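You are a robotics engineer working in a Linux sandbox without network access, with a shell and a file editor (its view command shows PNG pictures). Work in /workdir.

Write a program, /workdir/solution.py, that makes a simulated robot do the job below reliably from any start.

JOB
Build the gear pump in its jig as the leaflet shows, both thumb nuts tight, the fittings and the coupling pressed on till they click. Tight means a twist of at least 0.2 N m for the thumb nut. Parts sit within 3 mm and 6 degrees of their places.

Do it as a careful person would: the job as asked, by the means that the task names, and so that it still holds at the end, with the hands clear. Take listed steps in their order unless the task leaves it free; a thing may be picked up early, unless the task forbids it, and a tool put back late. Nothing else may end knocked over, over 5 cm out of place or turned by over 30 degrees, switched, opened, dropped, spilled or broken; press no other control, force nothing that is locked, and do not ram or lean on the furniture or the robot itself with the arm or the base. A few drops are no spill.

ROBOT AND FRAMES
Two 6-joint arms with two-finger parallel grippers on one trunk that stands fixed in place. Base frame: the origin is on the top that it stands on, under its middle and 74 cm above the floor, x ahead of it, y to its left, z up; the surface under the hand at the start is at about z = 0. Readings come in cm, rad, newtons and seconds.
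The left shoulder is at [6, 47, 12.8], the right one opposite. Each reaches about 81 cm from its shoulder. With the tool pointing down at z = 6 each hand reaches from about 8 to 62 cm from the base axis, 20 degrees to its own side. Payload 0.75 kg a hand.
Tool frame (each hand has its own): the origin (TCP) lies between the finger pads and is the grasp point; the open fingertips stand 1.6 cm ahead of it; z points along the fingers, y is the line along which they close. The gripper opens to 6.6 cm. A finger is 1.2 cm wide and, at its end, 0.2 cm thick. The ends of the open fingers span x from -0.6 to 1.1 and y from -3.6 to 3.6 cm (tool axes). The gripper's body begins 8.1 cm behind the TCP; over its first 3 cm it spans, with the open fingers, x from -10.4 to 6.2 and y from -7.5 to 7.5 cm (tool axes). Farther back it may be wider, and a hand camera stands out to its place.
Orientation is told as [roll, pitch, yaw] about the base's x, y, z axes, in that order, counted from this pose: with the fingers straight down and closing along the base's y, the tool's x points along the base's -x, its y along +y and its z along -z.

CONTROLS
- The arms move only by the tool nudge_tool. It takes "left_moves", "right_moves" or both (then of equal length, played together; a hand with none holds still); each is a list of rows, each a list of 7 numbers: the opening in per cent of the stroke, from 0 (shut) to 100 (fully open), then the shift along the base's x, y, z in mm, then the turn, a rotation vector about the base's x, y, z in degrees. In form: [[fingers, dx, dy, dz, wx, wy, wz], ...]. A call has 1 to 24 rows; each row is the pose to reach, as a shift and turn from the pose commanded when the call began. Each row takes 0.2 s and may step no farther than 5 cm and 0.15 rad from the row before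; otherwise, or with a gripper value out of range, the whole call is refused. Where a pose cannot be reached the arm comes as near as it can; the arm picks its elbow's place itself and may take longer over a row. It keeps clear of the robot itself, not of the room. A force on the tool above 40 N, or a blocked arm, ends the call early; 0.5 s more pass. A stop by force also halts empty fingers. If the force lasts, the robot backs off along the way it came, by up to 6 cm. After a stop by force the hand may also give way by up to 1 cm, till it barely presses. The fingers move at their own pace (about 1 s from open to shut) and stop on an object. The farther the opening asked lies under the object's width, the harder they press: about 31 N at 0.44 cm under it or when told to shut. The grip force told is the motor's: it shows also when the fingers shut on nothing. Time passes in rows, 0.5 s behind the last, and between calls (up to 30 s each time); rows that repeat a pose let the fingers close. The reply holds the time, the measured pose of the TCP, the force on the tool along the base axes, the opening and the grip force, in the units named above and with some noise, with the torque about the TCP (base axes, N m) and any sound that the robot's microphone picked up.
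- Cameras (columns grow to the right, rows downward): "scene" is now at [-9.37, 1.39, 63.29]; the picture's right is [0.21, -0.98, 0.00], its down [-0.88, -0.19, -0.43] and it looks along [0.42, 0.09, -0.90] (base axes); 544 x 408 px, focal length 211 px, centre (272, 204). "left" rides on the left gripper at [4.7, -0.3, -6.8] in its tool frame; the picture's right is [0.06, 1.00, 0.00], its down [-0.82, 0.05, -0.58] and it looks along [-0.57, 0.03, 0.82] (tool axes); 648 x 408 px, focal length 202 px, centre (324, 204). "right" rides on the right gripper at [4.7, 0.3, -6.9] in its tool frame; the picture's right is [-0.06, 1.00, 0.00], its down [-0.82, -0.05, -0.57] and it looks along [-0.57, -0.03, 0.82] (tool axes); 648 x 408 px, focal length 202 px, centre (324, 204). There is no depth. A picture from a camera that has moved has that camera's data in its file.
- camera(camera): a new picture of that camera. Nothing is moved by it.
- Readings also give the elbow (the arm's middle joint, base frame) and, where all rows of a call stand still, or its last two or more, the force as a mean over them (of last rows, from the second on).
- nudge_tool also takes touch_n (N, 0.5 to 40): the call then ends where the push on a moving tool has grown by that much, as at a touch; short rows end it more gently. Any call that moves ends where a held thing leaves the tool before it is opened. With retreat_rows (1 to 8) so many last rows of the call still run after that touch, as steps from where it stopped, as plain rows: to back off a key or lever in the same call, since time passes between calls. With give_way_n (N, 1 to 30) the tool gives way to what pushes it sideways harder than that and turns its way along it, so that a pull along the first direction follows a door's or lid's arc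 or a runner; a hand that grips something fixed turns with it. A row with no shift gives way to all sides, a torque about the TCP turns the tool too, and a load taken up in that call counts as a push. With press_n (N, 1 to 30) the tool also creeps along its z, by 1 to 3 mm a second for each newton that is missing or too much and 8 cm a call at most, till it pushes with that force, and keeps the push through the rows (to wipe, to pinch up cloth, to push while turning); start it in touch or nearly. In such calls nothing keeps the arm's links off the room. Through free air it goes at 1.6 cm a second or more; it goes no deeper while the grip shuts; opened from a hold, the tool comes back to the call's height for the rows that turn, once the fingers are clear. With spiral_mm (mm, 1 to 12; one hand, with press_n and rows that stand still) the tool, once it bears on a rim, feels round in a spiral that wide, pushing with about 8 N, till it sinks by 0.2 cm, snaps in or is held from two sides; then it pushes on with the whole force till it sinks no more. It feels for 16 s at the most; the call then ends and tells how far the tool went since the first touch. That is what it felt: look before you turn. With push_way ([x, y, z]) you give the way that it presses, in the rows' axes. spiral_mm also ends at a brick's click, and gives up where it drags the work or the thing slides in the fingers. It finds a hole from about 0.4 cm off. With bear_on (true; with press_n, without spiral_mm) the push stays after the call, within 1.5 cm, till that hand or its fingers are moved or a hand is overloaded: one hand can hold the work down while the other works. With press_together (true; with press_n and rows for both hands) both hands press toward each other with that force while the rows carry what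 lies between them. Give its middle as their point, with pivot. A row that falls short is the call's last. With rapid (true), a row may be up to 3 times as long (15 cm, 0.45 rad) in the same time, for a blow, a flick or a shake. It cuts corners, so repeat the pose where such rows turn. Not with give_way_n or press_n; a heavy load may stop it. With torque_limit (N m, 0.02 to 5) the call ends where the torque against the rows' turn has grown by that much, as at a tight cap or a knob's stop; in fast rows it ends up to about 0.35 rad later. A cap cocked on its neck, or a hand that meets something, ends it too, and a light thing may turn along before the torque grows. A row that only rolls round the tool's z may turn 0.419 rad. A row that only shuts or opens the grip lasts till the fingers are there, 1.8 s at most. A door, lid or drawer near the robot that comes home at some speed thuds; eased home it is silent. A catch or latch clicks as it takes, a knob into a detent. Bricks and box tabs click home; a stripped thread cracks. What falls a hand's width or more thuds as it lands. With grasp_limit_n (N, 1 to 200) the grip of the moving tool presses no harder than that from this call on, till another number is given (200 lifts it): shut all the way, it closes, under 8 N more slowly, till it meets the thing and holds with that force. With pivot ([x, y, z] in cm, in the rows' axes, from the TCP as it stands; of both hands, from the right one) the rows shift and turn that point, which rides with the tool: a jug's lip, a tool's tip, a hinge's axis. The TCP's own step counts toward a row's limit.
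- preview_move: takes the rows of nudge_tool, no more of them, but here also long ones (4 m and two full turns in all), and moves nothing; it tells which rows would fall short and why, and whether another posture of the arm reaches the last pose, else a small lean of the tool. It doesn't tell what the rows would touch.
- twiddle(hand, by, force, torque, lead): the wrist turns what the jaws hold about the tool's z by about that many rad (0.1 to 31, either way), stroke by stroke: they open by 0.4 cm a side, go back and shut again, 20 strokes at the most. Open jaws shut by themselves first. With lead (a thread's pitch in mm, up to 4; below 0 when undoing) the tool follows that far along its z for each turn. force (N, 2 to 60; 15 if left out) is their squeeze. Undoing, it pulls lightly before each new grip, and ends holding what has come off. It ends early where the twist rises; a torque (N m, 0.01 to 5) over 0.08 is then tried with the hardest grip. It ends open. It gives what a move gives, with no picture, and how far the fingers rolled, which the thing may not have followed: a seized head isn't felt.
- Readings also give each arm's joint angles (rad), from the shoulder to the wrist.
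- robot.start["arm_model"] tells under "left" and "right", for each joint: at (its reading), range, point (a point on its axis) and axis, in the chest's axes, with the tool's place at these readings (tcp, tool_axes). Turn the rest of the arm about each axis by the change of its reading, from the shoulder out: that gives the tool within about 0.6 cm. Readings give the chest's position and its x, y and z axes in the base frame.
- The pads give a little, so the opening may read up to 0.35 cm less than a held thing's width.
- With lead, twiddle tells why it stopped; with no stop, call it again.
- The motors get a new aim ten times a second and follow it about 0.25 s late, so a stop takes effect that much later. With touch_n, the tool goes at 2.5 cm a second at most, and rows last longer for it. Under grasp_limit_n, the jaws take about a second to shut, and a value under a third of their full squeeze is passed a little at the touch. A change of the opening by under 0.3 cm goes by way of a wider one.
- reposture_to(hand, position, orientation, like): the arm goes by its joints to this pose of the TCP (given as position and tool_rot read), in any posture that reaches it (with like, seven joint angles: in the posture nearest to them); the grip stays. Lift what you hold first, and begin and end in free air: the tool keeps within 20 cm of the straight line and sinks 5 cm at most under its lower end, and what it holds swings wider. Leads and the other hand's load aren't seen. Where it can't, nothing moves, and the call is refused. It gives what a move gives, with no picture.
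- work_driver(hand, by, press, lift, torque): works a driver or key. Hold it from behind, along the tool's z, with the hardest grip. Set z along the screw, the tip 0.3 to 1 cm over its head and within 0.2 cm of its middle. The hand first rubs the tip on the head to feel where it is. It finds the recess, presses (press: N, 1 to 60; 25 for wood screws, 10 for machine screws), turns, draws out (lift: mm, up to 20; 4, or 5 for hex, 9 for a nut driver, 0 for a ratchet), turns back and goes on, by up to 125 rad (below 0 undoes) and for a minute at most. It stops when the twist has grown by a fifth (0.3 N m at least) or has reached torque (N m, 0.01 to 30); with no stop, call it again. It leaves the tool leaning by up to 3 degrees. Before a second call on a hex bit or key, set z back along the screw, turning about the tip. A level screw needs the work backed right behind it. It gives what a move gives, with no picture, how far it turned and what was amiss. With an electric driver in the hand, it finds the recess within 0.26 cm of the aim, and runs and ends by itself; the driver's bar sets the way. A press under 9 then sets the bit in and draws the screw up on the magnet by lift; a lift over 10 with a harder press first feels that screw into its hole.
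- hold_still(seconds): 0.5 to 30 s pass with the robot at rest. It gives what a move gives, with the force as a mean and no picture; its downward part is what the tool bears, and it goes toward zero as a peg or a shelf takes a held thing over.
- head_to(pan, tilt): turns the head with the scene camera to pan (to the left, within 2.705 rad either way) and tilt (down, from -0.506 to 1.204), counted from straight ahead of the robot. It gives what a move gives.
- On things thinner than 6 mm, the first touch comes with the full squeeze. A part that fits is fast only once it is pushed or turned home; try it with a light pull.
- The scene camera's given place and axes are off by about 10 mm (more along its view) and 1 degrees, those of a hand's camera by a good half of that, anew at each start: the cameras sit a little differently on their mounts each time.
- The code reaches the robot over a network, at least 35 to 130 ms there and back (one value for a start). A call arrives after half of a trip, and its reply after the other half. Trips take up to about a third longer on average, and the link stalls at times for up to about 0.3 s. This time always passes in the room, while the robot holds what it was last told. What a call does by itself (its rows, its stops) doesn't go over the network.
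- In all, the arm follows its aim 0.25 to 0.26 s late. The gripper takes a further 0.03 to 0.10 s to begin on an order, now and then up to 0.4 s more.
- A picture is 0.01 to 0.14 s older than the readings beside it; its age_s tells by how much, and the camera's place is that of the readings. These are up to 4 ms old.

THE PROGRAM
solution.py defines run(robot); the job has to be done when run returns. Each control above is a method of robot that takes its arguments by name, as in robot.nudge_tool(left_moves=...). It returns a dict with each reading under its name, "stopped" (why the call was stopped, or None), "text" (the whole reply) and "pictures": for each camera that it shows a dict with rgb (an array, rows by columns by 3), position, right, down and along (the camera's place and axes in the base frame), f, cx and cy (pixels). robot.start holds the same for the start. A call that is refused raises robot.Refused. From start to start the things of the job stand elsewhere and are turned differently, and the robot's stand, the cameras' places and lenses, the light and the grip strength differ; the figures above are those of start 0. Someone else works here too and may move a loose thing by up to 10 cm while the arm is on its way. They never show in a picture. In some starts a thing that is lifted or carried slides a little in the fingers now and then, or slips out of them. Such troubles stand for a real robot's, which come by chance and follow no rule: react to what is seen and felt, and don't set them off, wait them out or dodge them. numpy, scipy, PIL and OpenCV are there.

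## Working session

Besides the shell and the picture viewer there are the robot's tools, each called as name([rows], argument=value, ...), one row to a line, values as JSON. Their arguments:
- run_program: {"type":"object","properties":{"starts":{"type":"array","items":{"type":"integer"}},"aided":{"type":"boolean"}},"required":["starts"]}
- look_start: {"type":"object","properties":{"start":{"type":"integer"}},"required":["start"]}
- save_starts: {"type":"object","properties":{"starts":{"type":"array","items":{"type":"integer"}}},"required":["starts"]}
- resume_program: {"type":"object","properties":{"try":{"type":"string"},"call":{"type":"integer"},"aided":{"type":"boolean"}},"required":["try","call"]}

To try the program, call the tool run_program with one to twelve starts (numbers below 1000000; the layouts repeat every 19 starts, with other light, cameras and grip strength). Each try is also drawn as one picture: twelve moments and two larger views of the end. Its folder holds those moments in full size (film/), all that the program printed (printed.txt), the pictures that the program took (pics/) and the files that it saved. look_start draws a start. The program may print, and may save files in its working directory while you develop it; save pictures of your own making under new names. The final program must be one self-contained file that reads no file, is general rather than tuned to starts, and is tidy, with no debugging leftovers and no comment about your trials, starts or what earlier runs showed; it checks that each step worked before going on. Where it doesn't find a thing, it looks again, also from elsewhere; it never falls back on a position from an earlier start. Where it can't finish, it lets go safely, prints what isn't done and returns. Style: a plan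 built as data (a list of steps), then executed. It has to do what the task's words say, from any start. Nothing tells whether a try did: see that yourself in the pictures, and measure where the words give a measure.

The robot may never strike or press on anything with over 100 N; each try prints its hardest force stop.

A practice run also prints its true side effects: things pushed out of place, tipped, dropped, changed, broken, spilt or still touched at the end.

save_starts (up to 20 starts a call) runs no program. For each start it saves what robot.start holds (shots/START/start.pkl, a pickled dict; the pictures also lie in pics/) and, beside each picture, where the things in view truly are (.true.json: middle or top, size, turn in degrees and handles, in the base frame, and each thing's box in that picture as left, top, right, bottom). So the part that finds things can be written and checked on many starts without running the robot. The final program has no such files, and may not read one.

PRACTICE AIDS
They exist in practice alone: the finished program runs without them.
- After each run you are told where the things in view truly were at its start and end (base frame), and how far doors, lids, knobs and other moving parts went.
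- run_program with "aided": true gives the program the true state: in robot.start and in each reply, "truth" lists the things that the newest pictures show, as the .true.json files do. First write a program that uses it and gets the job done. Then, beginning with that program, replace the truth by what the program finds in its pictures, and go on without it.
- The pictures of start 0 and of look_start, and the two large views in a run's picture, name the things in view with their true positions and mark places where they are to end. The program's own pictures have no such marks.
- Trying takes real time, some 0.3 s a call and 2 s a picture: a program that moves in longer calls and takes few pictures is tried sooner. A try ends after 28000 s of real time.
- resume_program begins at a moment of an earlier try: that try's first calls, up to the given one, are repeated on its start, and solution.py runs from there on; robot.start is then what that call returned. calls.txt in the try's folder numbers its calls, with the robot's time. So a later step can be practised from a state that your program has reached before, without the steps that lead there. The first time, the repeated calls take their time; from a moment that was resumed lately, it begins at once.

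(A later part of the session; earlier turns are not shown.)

View /workdir/tmp/a.png

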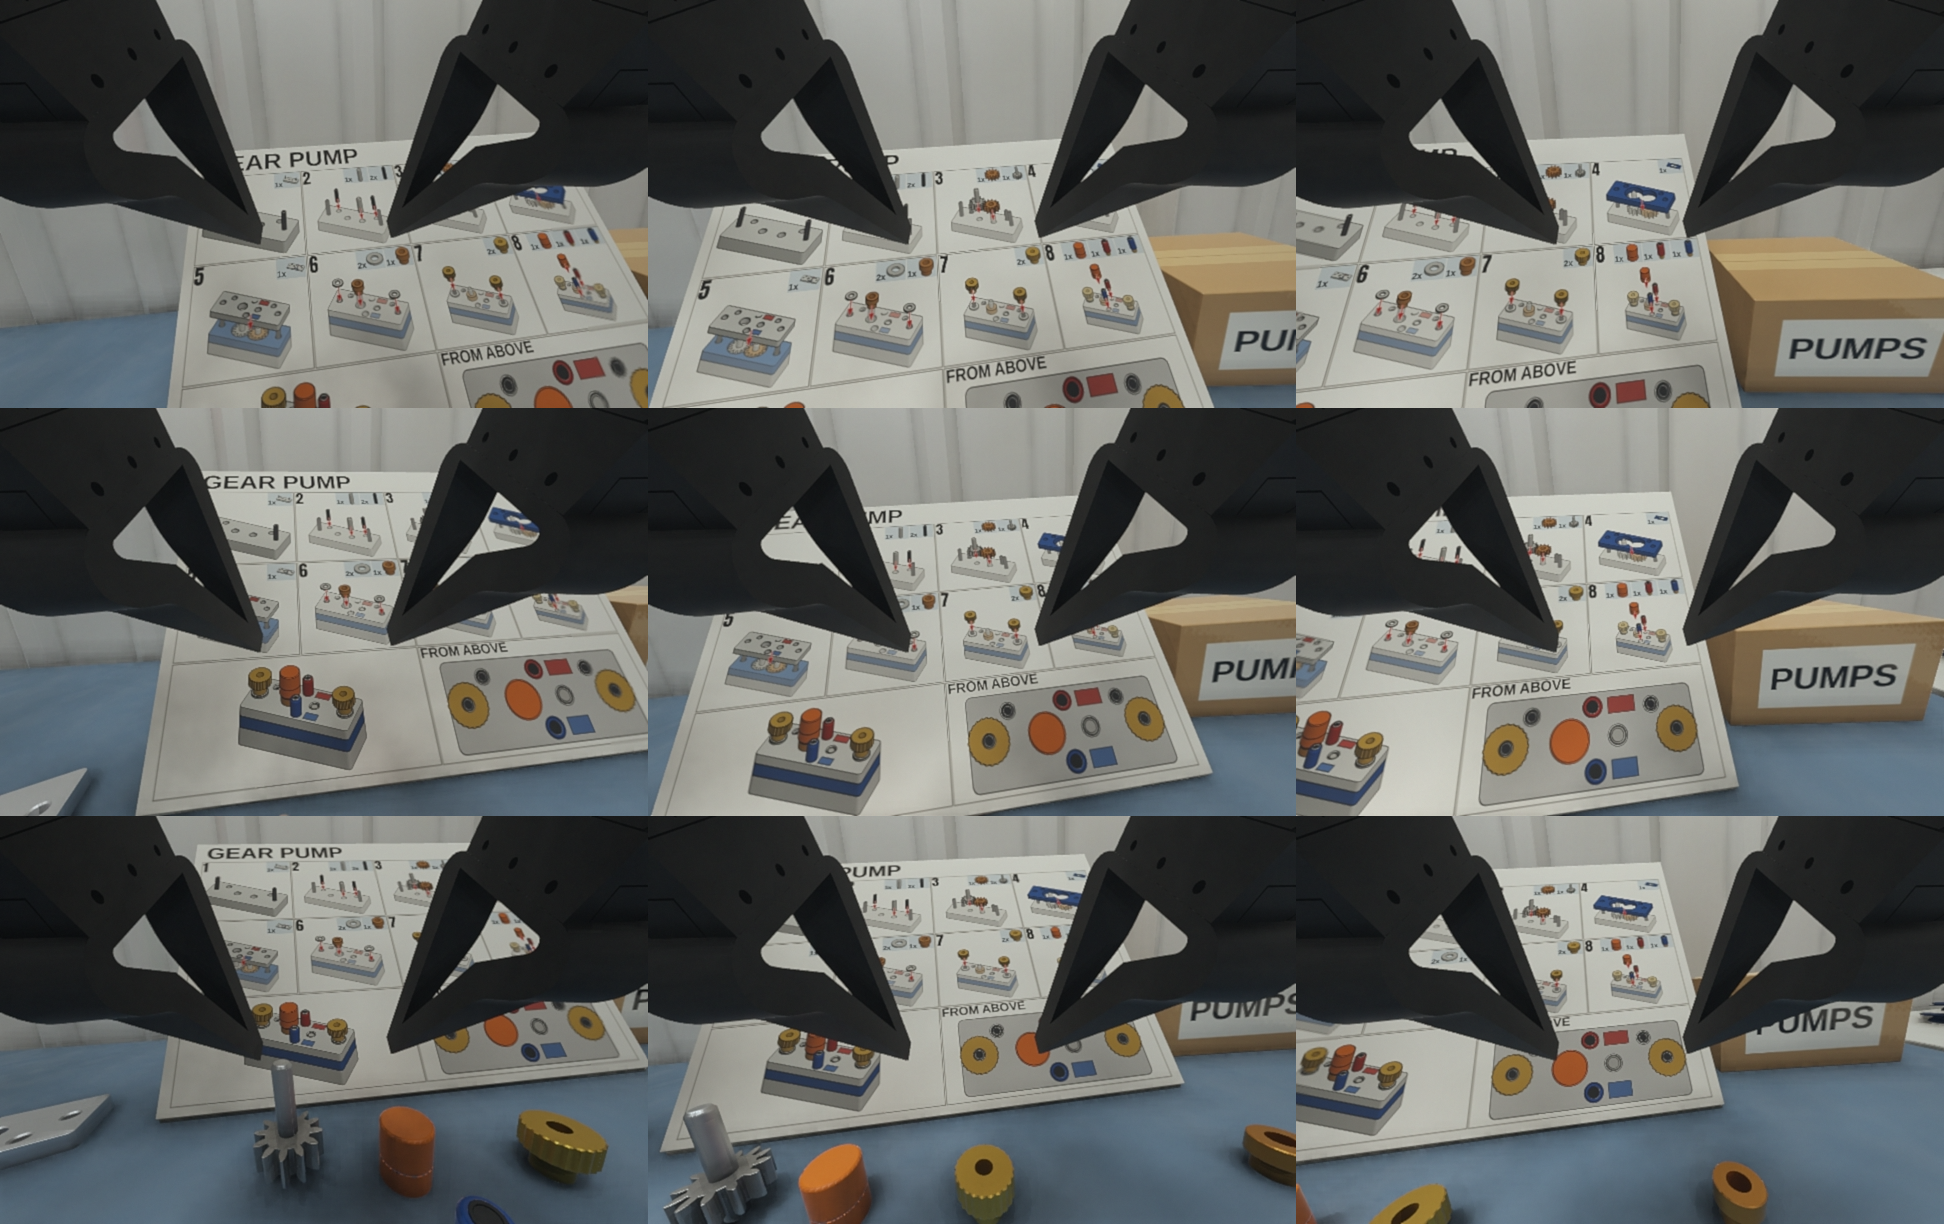

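```bash
cd /workdir; mkdir -p dev; cat > dev/ex.py <<'E'
import numpy as np, os, sys, time, pickle
from scipy.spatial.transform import Rotation as Ro
R0=np.diag([-1.,1,-1])
def rot(rpy): return Ro.from_euler('xyz',rpy).as_matrix()@R0
class X:
    def __init__(s,robot):
        s.r=robot; s.last=robot.start; s.log=[]
        s.cmd={h:[np.array(s.last[h+'_position']),rot(s.last[h+'_tool_rot'])] for h in('left','right')}
        s.g={'left':100,'right':100}
    def go(s,h,p,R=None,g=None,v=3,**kw):
        p=np.array(p,float); R=s.cmd[h][1] if R is None else R
        g=s.g[h] if g is None else g; s.g[h]=g
        d=p-s.cmd[h][0]; w=Ro.from_matrix(R@s.cmd[h][1].T).as_rotvec()
        n=int(max(1,np.ceil(np.linalg.norm(d)/v),np.ceil(np.linalg.norm(w)/0.12)))
        while n>0:
            m=min(n,24)
            rows=[[g,*(d*10*k/n),*np.degrees(w*k/n)] for k in range(1,m+1)]
            r=s.r.nudge_tool(**{h+'_moves':[[float(x) for x in q] for q in rows]},**kw)
            d=d*(1-m/n); w=w*(1-m/n); n-=m
        s.cmd[h]=[p,R]; s.last=r
        s.show(h,r,'cmd %s'%np.round(p,2))
        return r
    def show(s,h,r,pre=''):
        print(pre,'t',r['t'],r[h+'_position'],r[h+'_tool_rot'],'F',r[h+'_wrist_force'],'T',r[h+'_ft_torque'],'w',r[h+'_gripper_width'],r[h+'_finger_force'],r['stopped'] or '',{k:v for k,v in r.items() if k not in s.r.start and 'allow' not in k} or '')
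    def pic(s,c,tag=''):
        r=s.r.camera(camera=c); r['tag']=tag; r['cam']=c; s.log.append(r); return r
    def save(s): pickle.dump(s.log,open('log.pkl','wb'))
E
cat > solution.py <<'E'
import sys; sys.path.insert(0,'/workdir/dev')
from ex import *
def run(robot):
    x=X(robot)
    x.go('left',[30,40,25])
    for z,xx in ((15,50.5),(8,47)):
        for y in (9,-1,-11,-21)[::1 if z==15 else -1]:
            x.go('right',[xx,y,z+2],rot([0,-0.45,0]))
            x.pic('right','leaf')
    x.go('right',[44,9,20])
    x.go('right',[34,-8,22],rot([0,0,0]))
    for p in ([36.7,4.3,10],[36.1,-1.5,8],[35.5,-8.7,6],[35.5,-23.6,5],[30.5,4,11],[26.5,4,11],[24,4,11],[12.2,-4.9,6],[16,-18.5,6],[2.2,-15,6]):
        x.go('right',[p[0],p[1],12]); x.go('right',p); x.pic('right',str(p)); x.go('right',[p[0],p[1],12])
    x.go('right',[20,-30,22])
    for p in ([39.7,25.8,6],[42.7,25.8,9],[23.9,28.2,6],[26.9,28.2,9],[10,25,8],[8,22,8],[15,8,7]):
        x.go('left',[p[0],p[1],12]); x.go('left',p); x.pic('left',str(p)); x.go('left',[p[0],p[1],12])
    x.save()
E
```

```text
(no output)
```

run_program(starts=[0], aided=true)

```text
start 0: the program ran to its end; ended at 78 s after 88 calls; force stops 0; side effects: none; picture: runs/004_start0/film.png
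truly, at the start (base frame, cm): idler axle middle [21.0, 7.7, 1.4], turned -87.0 degrees; drive gear middle [36.7, 4.3, 3.1], turned -93.0 degrees; idler gear middle [2.2, -13.2, 0.7], turned -126.0 degrees; gear housing middle [23.9, 28.2, 0.8], turned -60.0 degrees; pump cover middle [39.7, 25.8, 0.6], turned 114.0 degrees; flanged bush middle [35.5, -23.6, 1.0], turned 72.0 degrees; inlet fitting middle [31.4, -1.4, 2.4], turned 0.0 degrees; thumb nut middle [11.1, -29.9, 1.2], turned -27.0 degrees; thumb nut middle [35.5, -8.7, 1.2], turned -40.0 degrees; drive coupling middle [36.1, -1.5, 1.5], turned 149.0 degrees; pump leaflet middle [51.9, -5.9, 13.3], turned -88.0 degrees; pump base middle [26.5, 4.0, 3.8], turned -90.0 degrees; fitting block middle [16.0, -18.5, 0.9], turned -90.0 degrees; ribbed rest middle [12.2, -4.9, 0.6], turned -115.0 degrees; shaft block middle [8.4, 22.1, 0.9], turned -120.0 degrees; pump carton middle [55.5, -41.0, 5.5], turned -95.0 degrees
truly, at the end (base frame, cm): dowel middle [11.7, 27.8, 2.3], turned -120.0 degrees; dowel middle [9.7, 24.3, 2.3], turned -120.0 degrees; idler axle middle [21.0, 7.7, 1.4], turned -87.0 degrees; drive gear middle [36.7, 4.3, 3.1], turned -93.0 degrees; idler gear middle [2.2, -13.2, 0.7], turned -126.0 degrees; gear housing middle [23.9, 28.2, 0.8], turned -60.0 degrees; pump cover middle [39.7, 25.8, 0.6], turned 114.0 degrees; flanged bush middle [35.5, -23.6, 1.0], turned 72.0 degrees; small washer middle [13.2, -2.6, 1.4], turned -115.0 degrees; small washer middle [11.1, -7.3, 1.4], turned -115.0 degrees; outlet fitting middle [13.7, 6.9, 1.6], turned -160.0 degrees; thumb nut middle [11.1, -29.9, 1.2], turned -27.0 degrees; thumb nut middle [35.5, -8.7, 1.2], turned -40.0 degrees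; drive coupling middle [36.1, -1.5, 1.5], turned 149.0 degrees; pump base middle [26.5, 4.0, 3.8], turned -90.0 degrees; shaft block middle [8.4, 22.1, 0.9], turned -120.0 degrees
8  6. ] t 57.3 [39.59, 25.81, 6.98] [-0.003, 0.001, -0.002] F [2.4, -1.3, 4.5] T [0.07, 0.28, 0.0] w 6.61 0.0  
cmd [39.7 25.8 12. ] t 58.4 [39.21, 26.08, 10.93] [0.017, 0.033, -0.002] F [-0.9, -0.1, -7.4] T [-0.2, -0.18, 0.01] w 6.61 0.0  
cmd [42.7 25.8 12. ] t 59.2 [41.95, 26.07, 12.1] [0.002, 0.009, -0.002] F [-10.7, 5.7, -2.7] T [-0.2, -0.2, 0.06] w 6.61 0.1  
cmd [42.7 25.8  9. ] t 60.0 [42.36, 26.01, 9.72] [-0.002, 0.002, -0.002] F [1.0, -1.3, 4.9] T [0.09, 0.28, 0.08] w 6.61 0.0  
cmd [42.7 25.8 12. ] t 60.9 [42.35, 26.11, 11.24] [0.012, 0.026, -0.002] F [-4.8, 3.0, -5.1] T [-0.18, -0.23, 0.03] w 6.61 0.1  
cmd [23.9 28.2 12. ] t 62.9 [24.03, 28.25, 12.4] [0.009, 0.011, -0.002] F [6.9, -6.2, 1.3] T [-0.06, 0.05, 0.01] w 6.61 0.1  
cmd [23.9 28.2  6. ] t 63.9 [23.74, 28.23, 7.2] [-0.005, -0.003, -0.003] F [0.9, -0.4, 5.2] T [0.14, 0.23, 0.03] w 6.61 0.1  
cmd [23.9 28.2 12. ] t 65.0 [23.56, 28.57, 11.87] [0.018, 0.017, -0.002] F [-0.4, -0.5, -6.5] T [-0.19, -0.19, 0.08] w 6.61 0.0  
cmd [26.9 28.2 12. ] t 65.8 [26.45, 28.66, 12.49] [0.003, 0.005, -0.002] F [-6.6, 5.7, -2.5] T [-0.02, 0.03, 0.05] w 6.61 0.0  
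cmd [26.9 28.2  9. ] t 66.6 [26.95, 28.27, 10.03] [-0.003, -0.003, -0.003] F [1.7, -0.7, 5.4] T [0.16, 0.23, -0.02] w 6.61 0.0  
cmd [26.9 28.2 12. ] t 67.5 [26.6, 28.53, 11.51] [0.017, 0.021, -0.003] F [-0.2, 0.9, -7.4] T [-0.21, -0.16, -0.05] w 6.61 0.0  
cmd [10. 25. 12.] t 69.3 [10.0, 24.82, 12.28] [0.009, 0.0, -0.002] F [1.7, -8.5, 0.8] T [-0.31, 0.02, 0.0] w 6.61 0.0  
cmd [10. 25.  8.] t 70.2 [9.72, 24.96, 8.93] [-0.004, -0.004, -0.003] F [0.9, -1.4, 6.6] T [0.24, 0.12, 0.03] w 6.61 0.1  
cmd [10. 25. 12.] t 71.3 [9.66, 25.46, 11.98] [0.022, 0.0, -0.002] F [-1.2, 0.0, -6.2] T [-0.33, 0.01, 0.01] w 6.61 0.1  
cmd [ 8. 22. 12.] t 72.3 [7.96, 22.49, 12.33] [0.012, -0.002, -0.002] F [0.7, 8.2, -2.1] T [0.35, 0.09, -0.01] w 6.61 0.0  
cmd [ 8. 22.  8.] t 73.3 [7.92, 21.93, 9.03] [-0.004, -0.003, -0.004] F [1.2, -1.4, 5.8] T [0.27, 0.07, 0.0] w 6.61 0.0  
cmd [ 8. 22. 12.] t 74.4 [7.96, 22.42, 11.73] [0.026, -0.002, -0.002] F [-1.3, 1.0, -6.7] T [-0.29, 0.03, 0.06] w 6.61 0.1  
cmd [15.  8. 12.] t 76.2 [14.67, 8.27, 12.42] [0.007, -0.001, -0.002] F [-2.5, 9.7, -3.2] T [-0.28, -0.07, 0.01] w 6.61 0.0  
cmd [15.  8.  7.] t 77.2 [14.87, 8.17, 8.03] [0.002, -0.003, -0.002] F [-0.1, -2.5, 5.1] T [0.29, 0.07, 0.07] w 6.61 0.0  
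cmd [15.  8. 12.] t 78.3 [14.93, 8.4, 10.79] [0.039, 0.005, -0.003] F [-1.6, 0.7, -6.1] T [-0.31, -0.06, 0.03] w 6.61 0.0
```

```bash
cd /workdir; python3 - <<'E'
import cv2,numpy as np,pickle
L=pickle.load(open('runs/004_start0/log.pkl','rb'))
ims=[r['pictures'][r['cam']]['rgb'][::-1,::-1,::-1] for r in L]
a=[cv2.resize(i[60:,170:480],None,fx=1.6,fy=1.6,interpolation=cv2.INTER_CUBIC) for i in ims[:8]]
cv2.imwrite('tmp/a.png',np.vstack([np.hstack(a[:4]),np.hstack(a[4:8][::-1])]))
a=[cv2.resize(i[170:,174:474],None,fx=2,fy=2,interpolation=cv2.INTER_CUBIC) for i in ims[8:]]+[0]
a[-1]=a[0]*0
cv2.imwrite('tmp/b.png',np.vstack([np.hstack(a[3*i:3*i+3]) for i in range(3)]))
cv2.imwrite('tmp/c.png',np.vstack([np.hstack(a[3*i:3*i+3]) for i in range(3,6)]))
E
```

```text
(no output)
```

View /workdir/tmp/a.png

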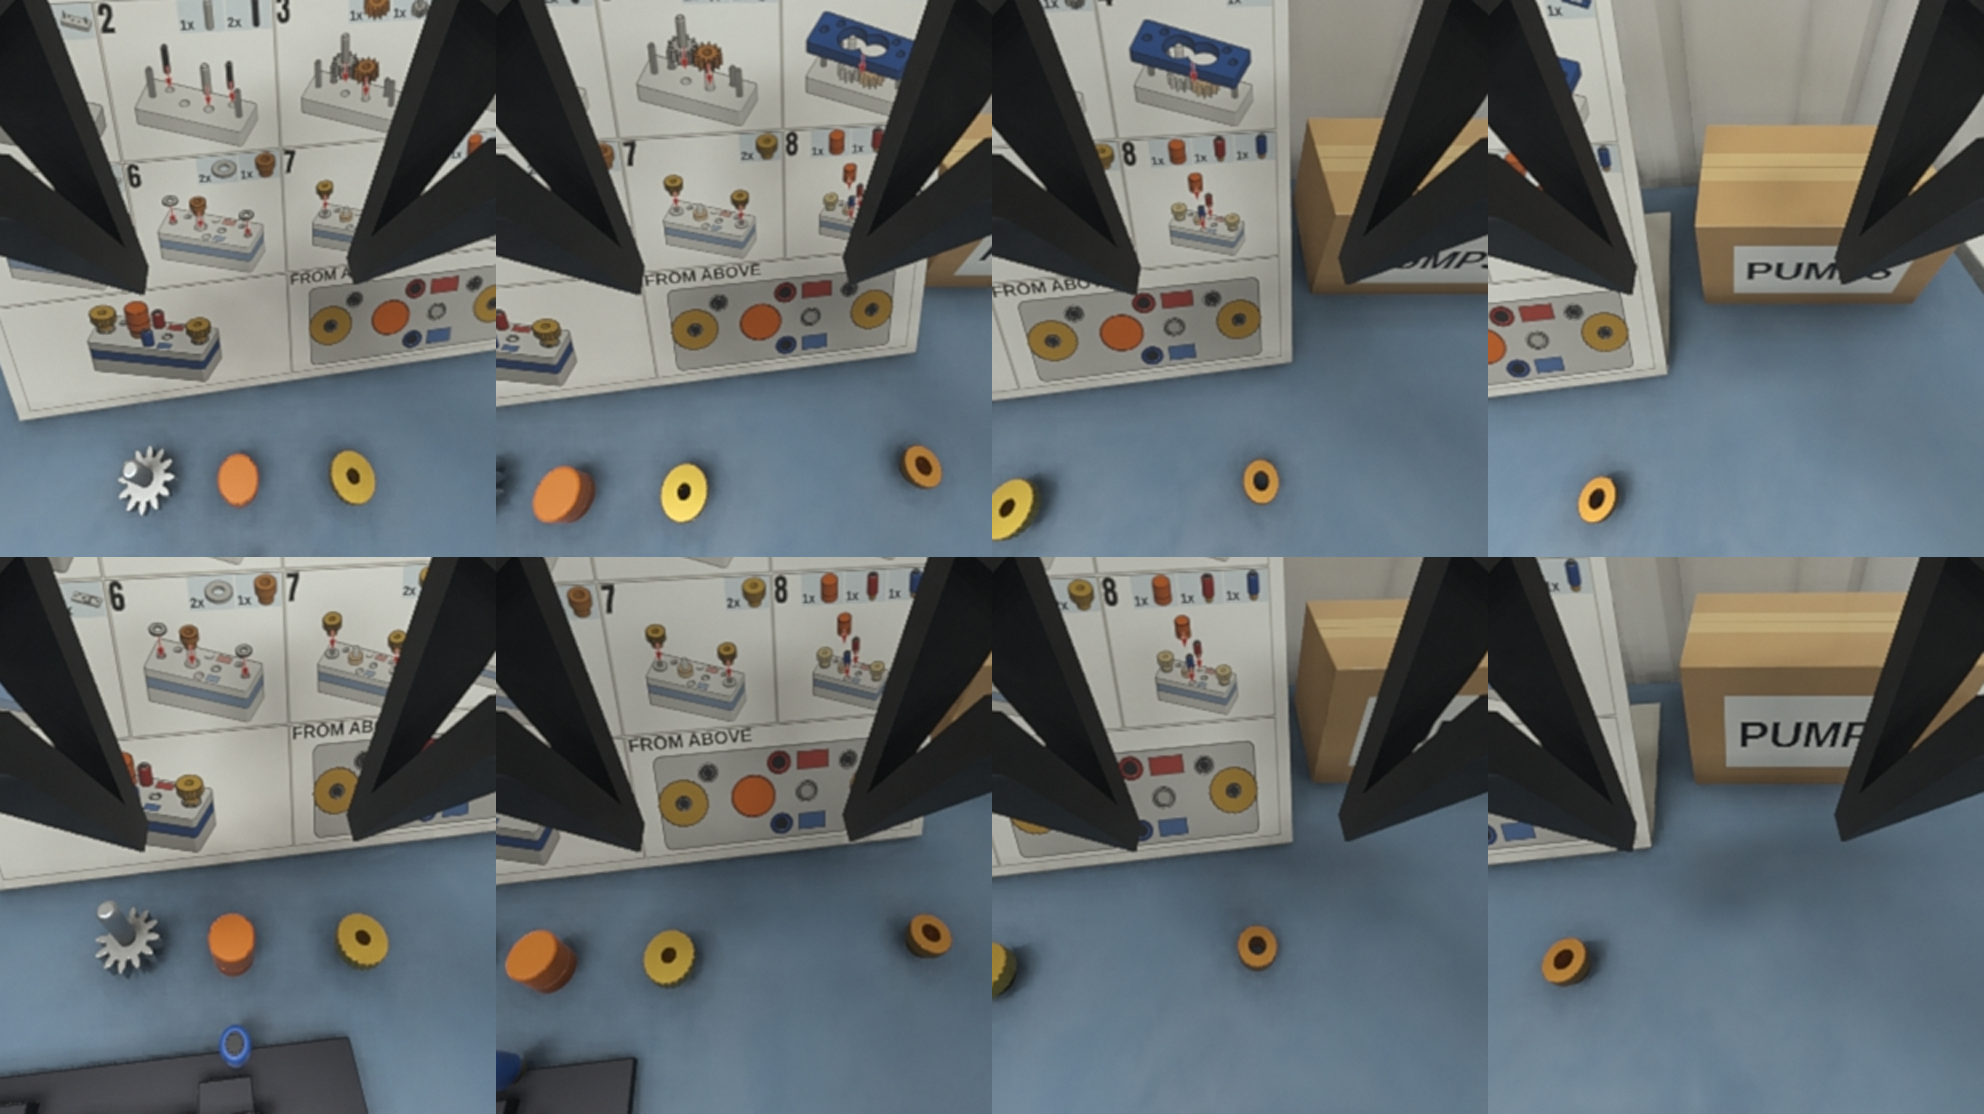

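View /workdir/tmp/b.png

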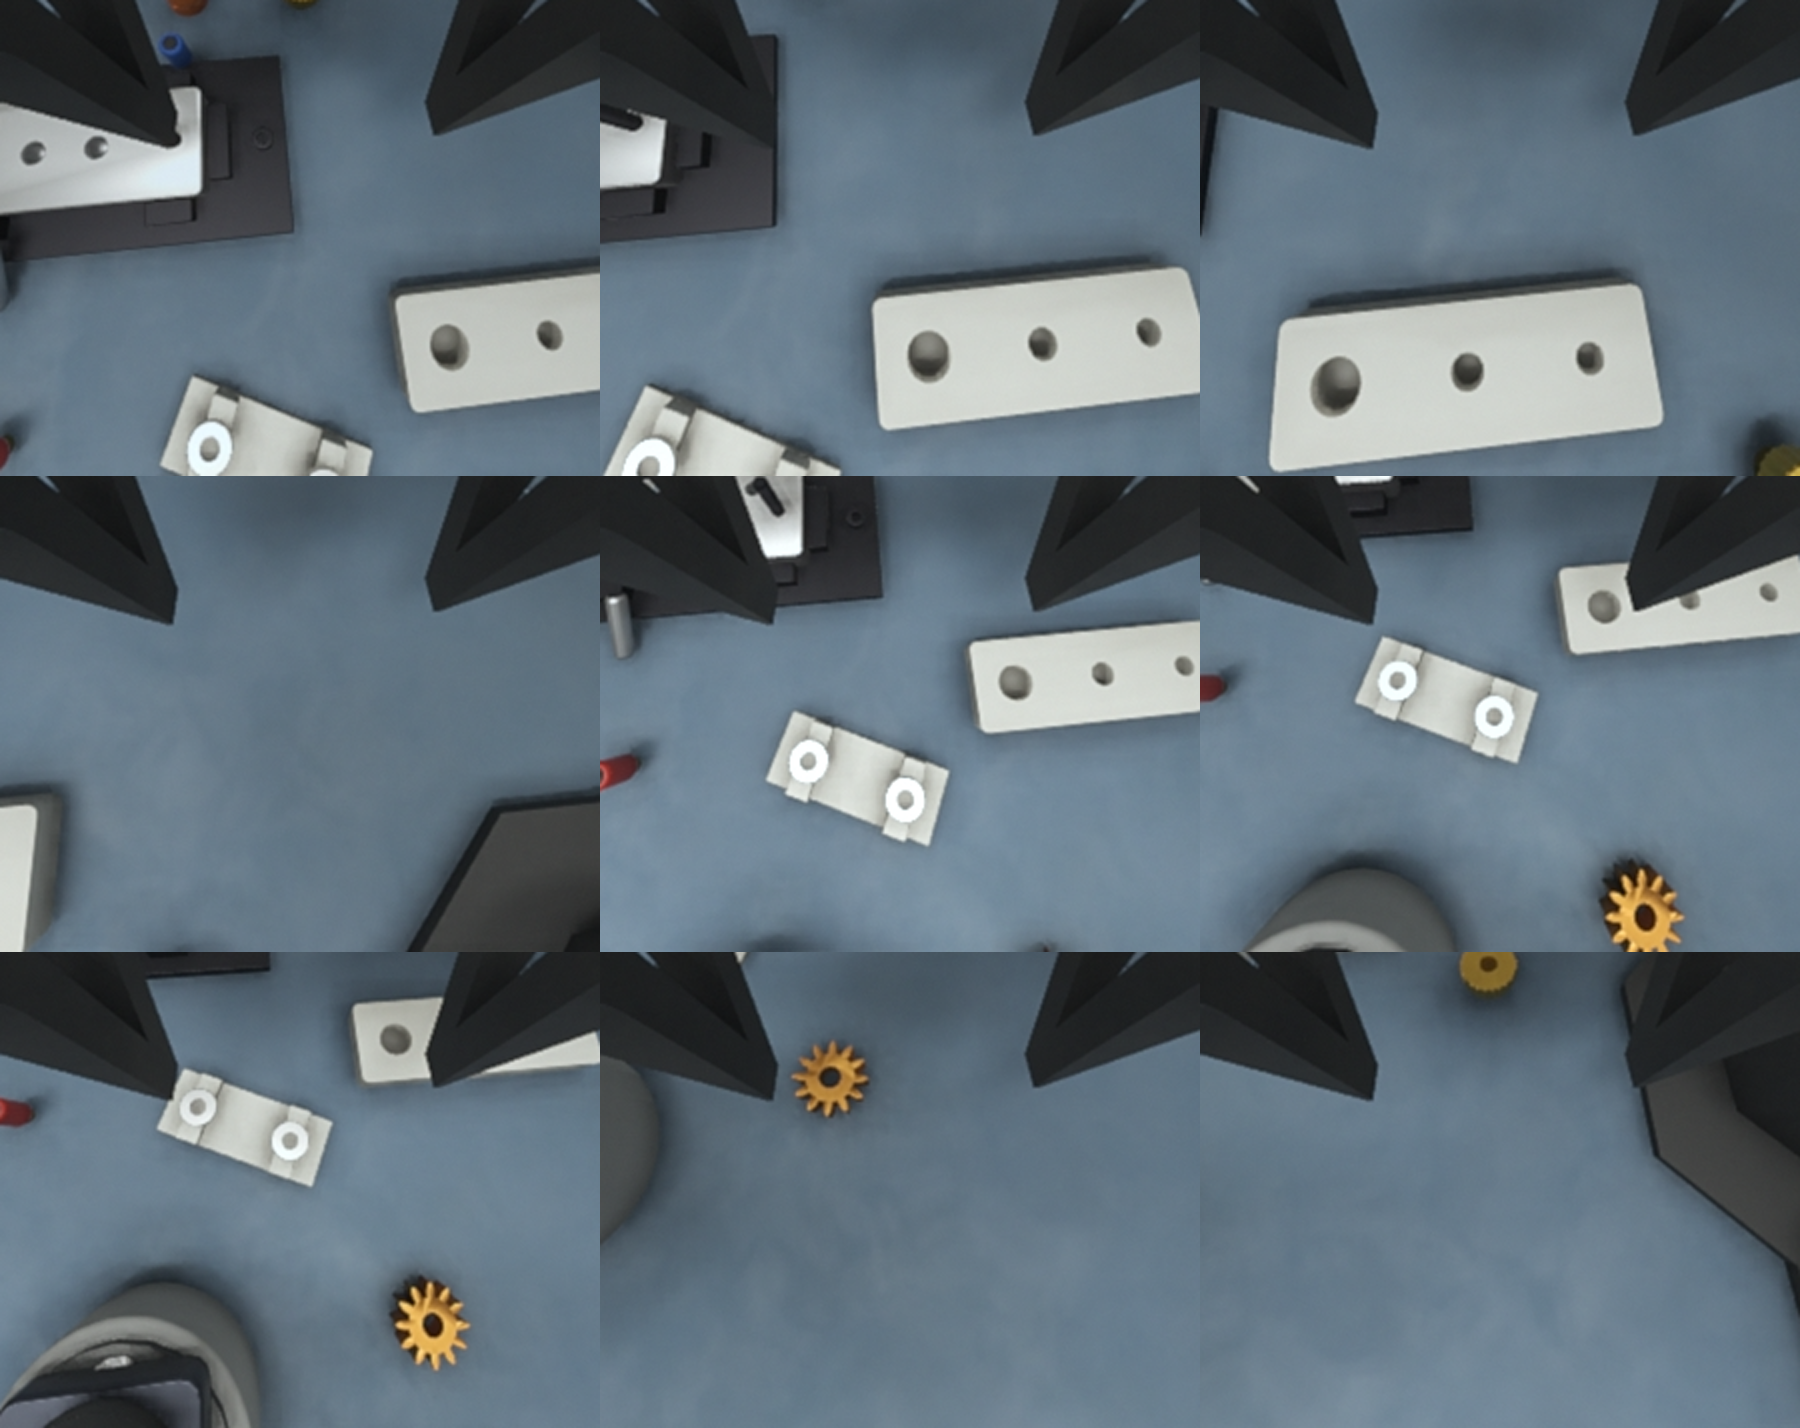

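View /workdir/tmp/c.png

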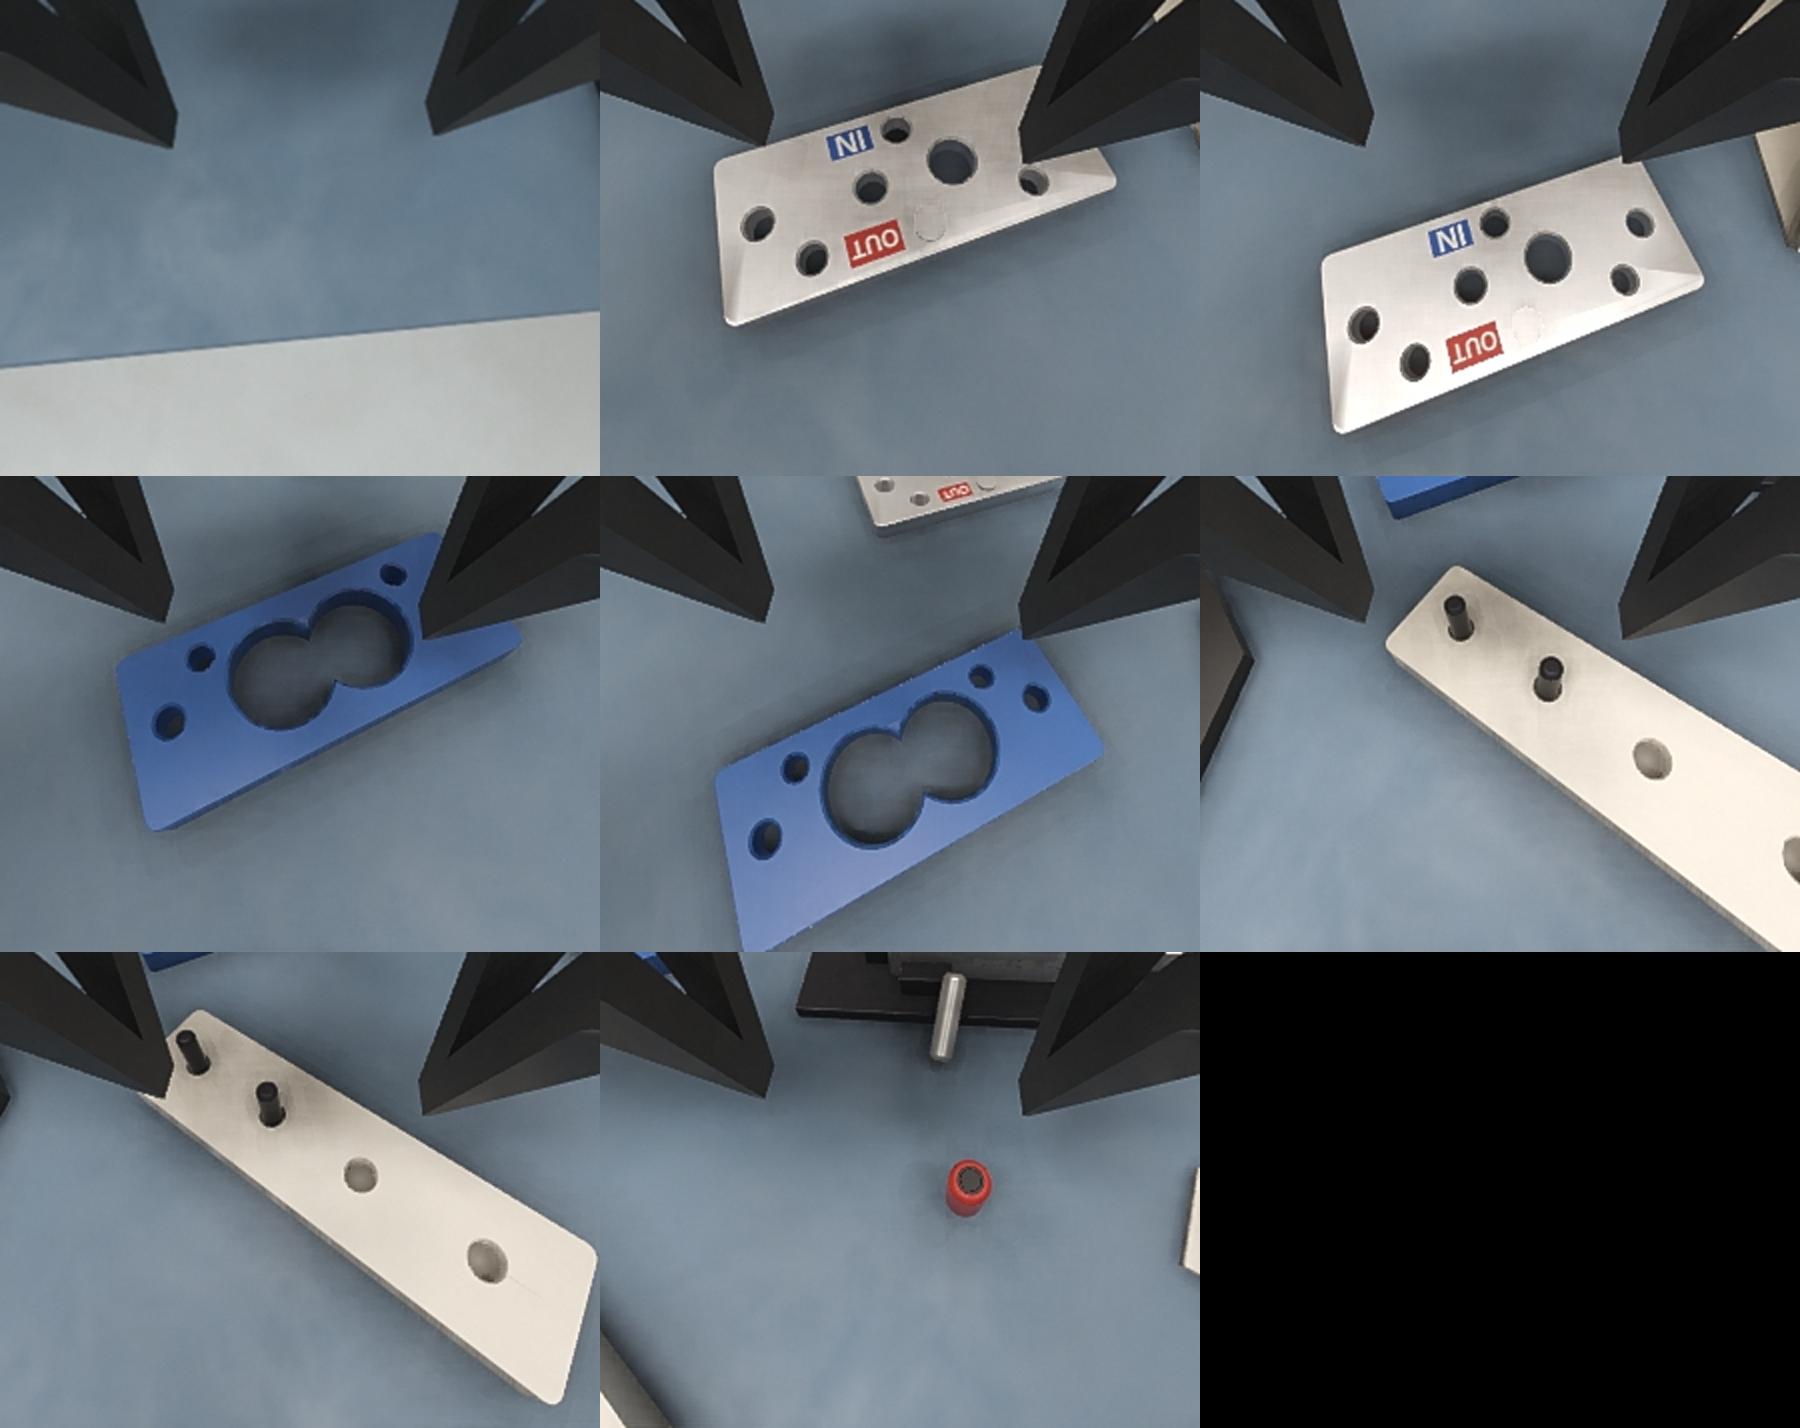

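```bash
cd /workdir; cut -c1-330 runs/004_start0/printed.txt | head -28
```

```text
cmd [30. 40. 25.] t 2.0 [30.57, 39.72, 25.53] [0.0, 0.013, -0.001] F [7.0, -3.1, 4.3] T [-0.01, -0.35, 0.04] w 6.61 0.1  
cmd [50.5  9.  17. ] t 3.5 [39.59, -2.88, 20.83] [0.004, -0.142, 0.0] F [-6.6, -10.0, -3.3] T [0.19, -0.1, 0.03] w 6.6 0.1  {'right hand out of reach, approached as far as the arm can': 'row 3 (row 3: the arm is stretched; short by 0.5 cm and 0.0 rad)'}
cmd [50.5 -1.  17. ] t 5.0 [39.71, -12.55, 19.79] [-0.021, -0.124, 0.003] F [11.2, 13.4, 4.5] T [-0.18, 0.06, -0.06] w 6.6 0.1  
cmd [ 50.5 -11.   17. ] t 6.5 [39.5, -22.63, 20.11] [-0.012, -0.122, 0.003] F [10.8, 8.0, 4.0] T [-0.17, 0.14, -0.02] w 6.6 0.0  
cmd [ 50.5 -21.   17. ] t 8.0 [39.49, -32.48, 20.54] [-0.004, -0.122, 0.004] F [11.4, 5.7, 4.4] T [-0.14, 0.17, 0.0] w 6.6 0.0  
cmd [ 47. -21.  10.] t 9.3 [35.88, -32.96, 13.61] [0.0, -0.122, 0.0] F [9.5, 3.9, 0.8] T [-0.05, 0.17, -0.02] w 6.6 0.0  
cmd [ 47. -11.  10.] t 10.8 [35.63, -23.1, 14.09] [0.009, -0.142, 0.0] F [-6.7, -6.7, -3.4] T [0.18, -0.09, 0.02] w 6.6 0.0  
cmd [47. -1. 10.] t 12.3 [35.82, -13.28, 14.3] [0.003, -0.141, 0.002] F [-7.0, -8.6, -2.4] T [0.22, -0.07, 0.04] w 6.6 0.1  
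cmd [47.  9. 10.] t 13.8 [36.01, -2.88, 14.02] [0.002, -0.141, 0.002] F [-9.2, -14.6, -4.0] T [0.14, -0.02, 0.02] w 6.6 0.0  
cmd [44.  9. 20.] t 15.4 [33.1, -2.84, 23.61] [-0.005, -0.14, 0.004] F [-7.2, -14.7, -8.2] T [0.22, -0.03, 0.04] w 6.6 0.0  
cmd [34. -8. 22.] t 17.4 [23.58, -19.21, 25.59] [-0.014, 0.305, -0.007] F [7.0, 9.1, 4.8] T [0.16, -0.17, -0.09] w 6.6 0.1  
cmd [36.7  4.3 12. ] t 19.1 [25.46, -8.02, 16.19] [-0.007, 0.302, -0.005] F [-6.2, -10.7, -2.7] T [-0.23, 0.07, 0.09] w 6.6 0.0  
cmd [36.7  4.3 10. ] t 19.9 [25.6, -7.69, 14.61] [0.007, 0.295, -0.005] F [1.5, 1.2, 4.0] T [-0.19, 0.07, 0.06] w 6.6 0.1  
cmd [36.7  4.3 12. ] t 20.8 [25.54, -7.78, 15.68] [-0.005, 0.304, -0.004] F [-5.9, -9.9, -4.3] T [0.11, -0.19, 0.0] w 6.6 0.1  
cmd [36.1 -1.5 12. ] t 21.8 [24.85, -13.06, 15.15] [-0.019, 0.319, -0.009] F [7.0, 11.2, 1.4] T [-0.07, 0.16, 0.02] w 6.6 0.1  
cmd [36.1 -1.5  8. ] t 22.8 [24.78, -13.32, 12.43] [0.005, 0.3, 0.0] F [2.0, 3.7, 3.9] T [-0.17, 0.11, 0.04] w 6.6 0.0  
cmd [36.1 -1.5 12. ] t 23.9 [24.78, -13.42, 14.82] [-0.026, 0.325, -0.007] F [-1.7, 0.8, -5.7] T [0.21, -0.03, -0.07] w 6.6 0.0  
cmd [35.5 -8.7 12. ] t 25.1 [24.45, -20.27, 15.77] [-0.012, 0.319, -0.007] F [8.0, 8.7, 1.6] T [-0.06, 0.22, -0.02] w 6.6 0.0  
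cmd [35.5 -8.7  6. ] t 26.1 [24.42, -20.54, 10.72] [0.009, 0.295, 0.0] F [1.2, 1.1, 3.7] T [-0.17, 0.06, 0.07] w 6.6 0.0  
cmd [35.5 -8.7 12. ] t 27.2 [24.18, -20.67, 15.23] [-0.017, 0.325, -0.005] F [-0.1, 1.5, -6.6] T [0.18, -0.09, -0.06] w 6.6 0.0  
cmd [ 35.5 -23.6  12. ] t 28.8 [24.35, -35.22, 16.22] [0.005, 0.314, -0.002] F [7.9, 3.7, 0.5] T [0.18, -0.19, -0.05] w 6.6 0.1  
cmd [ 35.5 -23.6   5. ] t 30.0 [24.39, -35.5, 10.12] [0.011, 0.293, 0.0] F [0.8, 1.6, 4.7] T [-0.13, 0.16, -0.01] w 6.6 0.1  
cmd [ 35.5 -23.6  12. ] t 31.3 [24.42, -35.49, 15.72] [0.0, 0.327, 0.002] F [1.0, 0.8, -5.7] T [0.13, -0.15, -0.02] w 6.6 0.0  
cmd [30.5  4.  12. ] t 33.9 [19.27, -8.16, 16.16] [0.002, 0.296, -0.003] F [-5.5, -11.1, -3.4] T [0.16, -0.21, 0.03] w 6.6 0.0  
cmd [30.5  4.  11. ] t 34.7 [19.43, -7.83, 15.63] [0.007, 0.295, -0.003] F [0.7, 1.6, 4.8] T [-0.25, 0.06, 0.07] w 6.6 0.0  
cmd [30.5  4.  12. ] t 35.6 [19.31, -7.98, 15.97] [-0.005, 0.301, -0.002] F [-5.7, -9.5, -4.1] T [0.17, -0.19, -0.04] w 6.6 0.0  
cmd [26.5  4.  12. ] t 36.5 [15.71, -7.71, 15.11] [-0.026, 0.307, -0.011] F [5.1, 13.1, 0.7] T [-0.21, 0.0, 0.06] w 6.6 0.2  
cmd [26.5  4.  11. ] t 37.4 [15.62, -7.75, 14.35] [-0.021, 0.305, -0.014] F [5.2, 11.0, 1.3] T [-0.21, 0.03, 0.05] w 6.6 0.0  
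```

```bash
cd /workdir; cat > dev/kin.py <<'E'
import numpy as np
from scipy.spatial.transform import Rotation as Ro
R0=np.diag([-1.,1,-1])
def rot(rpy): return Ro.from_euler('xyz',rpy).as_matrix()@R0
def rv(w): return Ro.from_rotvec(w).as_matrix()
def lg(R): return Ro.from_matrix(R).as_rotvec()
J6=[0,1,3,4,5,6]
class Kin:
    def __init__(s,start,h):
        m=start['arm_model'][h]; c=np.array([0,0,12.8])
        s.at=np.array(m['at'])[J6]; s.rng=np.array(m['range'])[J6]
        s.pt=np.array(m['point'])[J6]+c; a=np.array(m['axis'])[J6]; s.ax=a/np.linalg.norm(a,axis=1)[:,None]
        s.p=np.array(m['tcp'])+c; u,_,v=np.linalg.svd(np.array(m['tool_axes']).T); s.R=u@v
    def fk(s,q,jac=False):
        R=np.eye(3); t=np.zeros(3); A=[];P=[]
        for i in range(6):
            A.append(R@s.ax[i]); P.append(R@s.pt[i]+t)
            Ri=rv(s.ax[i]*(q[i]-s.at[i])); t=R@(s.pt[i]-Ri@s.pt[i])+t; R=R@Ri
        p=R@s.p+t
        if not jac: return p,R@s.R
        A=np.array(A);P=np.array(P)
        return p,R@s.R,np.vstack([np.cross(A,p-P).T,A.T])
    def ik(s,p,R,q):
        q=np.array(q,float)
        for _ in range(40):
            p1,R1,J=s.fk(q,True); e=np.r_[p-p1,lg(R@R1.T)]
            d=np.linalg.solve(J,e); m=np.abs(d).max()
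            q+=d*min(1,0.3/max(m,1e-9))
            if m<1e-6: break
        return q
E
cat > solution.py <<'E'
import sys; sys.path.insert(0,'/workdir/dev')
from ex import *
def run(robot):
    x=X(robot); rec=[]
    rng=np.random.default_rng(0)
    def note(h,r,tag): rec.append((h,tag,x.cmd[h][0].copy(),x.cmd[h][1].copy(),{k:v for k,v in r.items() if k not in('pictures','truth')}))
    x.go('left',[25,35,25]); x.go('right',[25,-25,22])
    for h,s in (('right',-1),('left',1)):
        for p,yaw in (([26,s*8,14],0),([15,s*25,12],1.0)):
            x.go(h,[26,s*25,20],rot([0,0,0]))
            note(h,x.go(h,p,rot([0,0,yaw])),'big')
            for t in (0.5,1,2,5): note(h,robot.hold_still(seconds=t),'hold')
            for k in range(25):
                sc=rng.choice([0.2,0.5,1,2])
                q=np.array(p)+rng.normal(size=3)*sc
                note(h,x.go(h,q,Ro.from_rotvec(rng.normal(size=3)*sc*0.02).as_matrix()@rot([0,0,yaw])),'small')
                note(h,robot.hold_still(seconds=1),'hold')
            r=robot.reposture_to(hand=h,position=p,orientation=[0,0,yaw]); x.cmd[h]=[np.array(p,float),rot([0,0,yaw])]
            x.show(h,r,'repost'); note(h,r,'repost'); note(h,robot.hold_still(seconds=1),'hold')
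            for k in range(6):
                note(h,x.go(h,np.array(p)+rng.normal(size=3),rot([0,0,yaw])),'after')
                note(h,robot.hold_still(seconds=1),'hold')
        x.go(h,[25,s*35,22],rot([0,0,0]))
    pickle.dump((robot.start,rec),open('rec.pkl','wb'))
E
```

```text
(no output)
```

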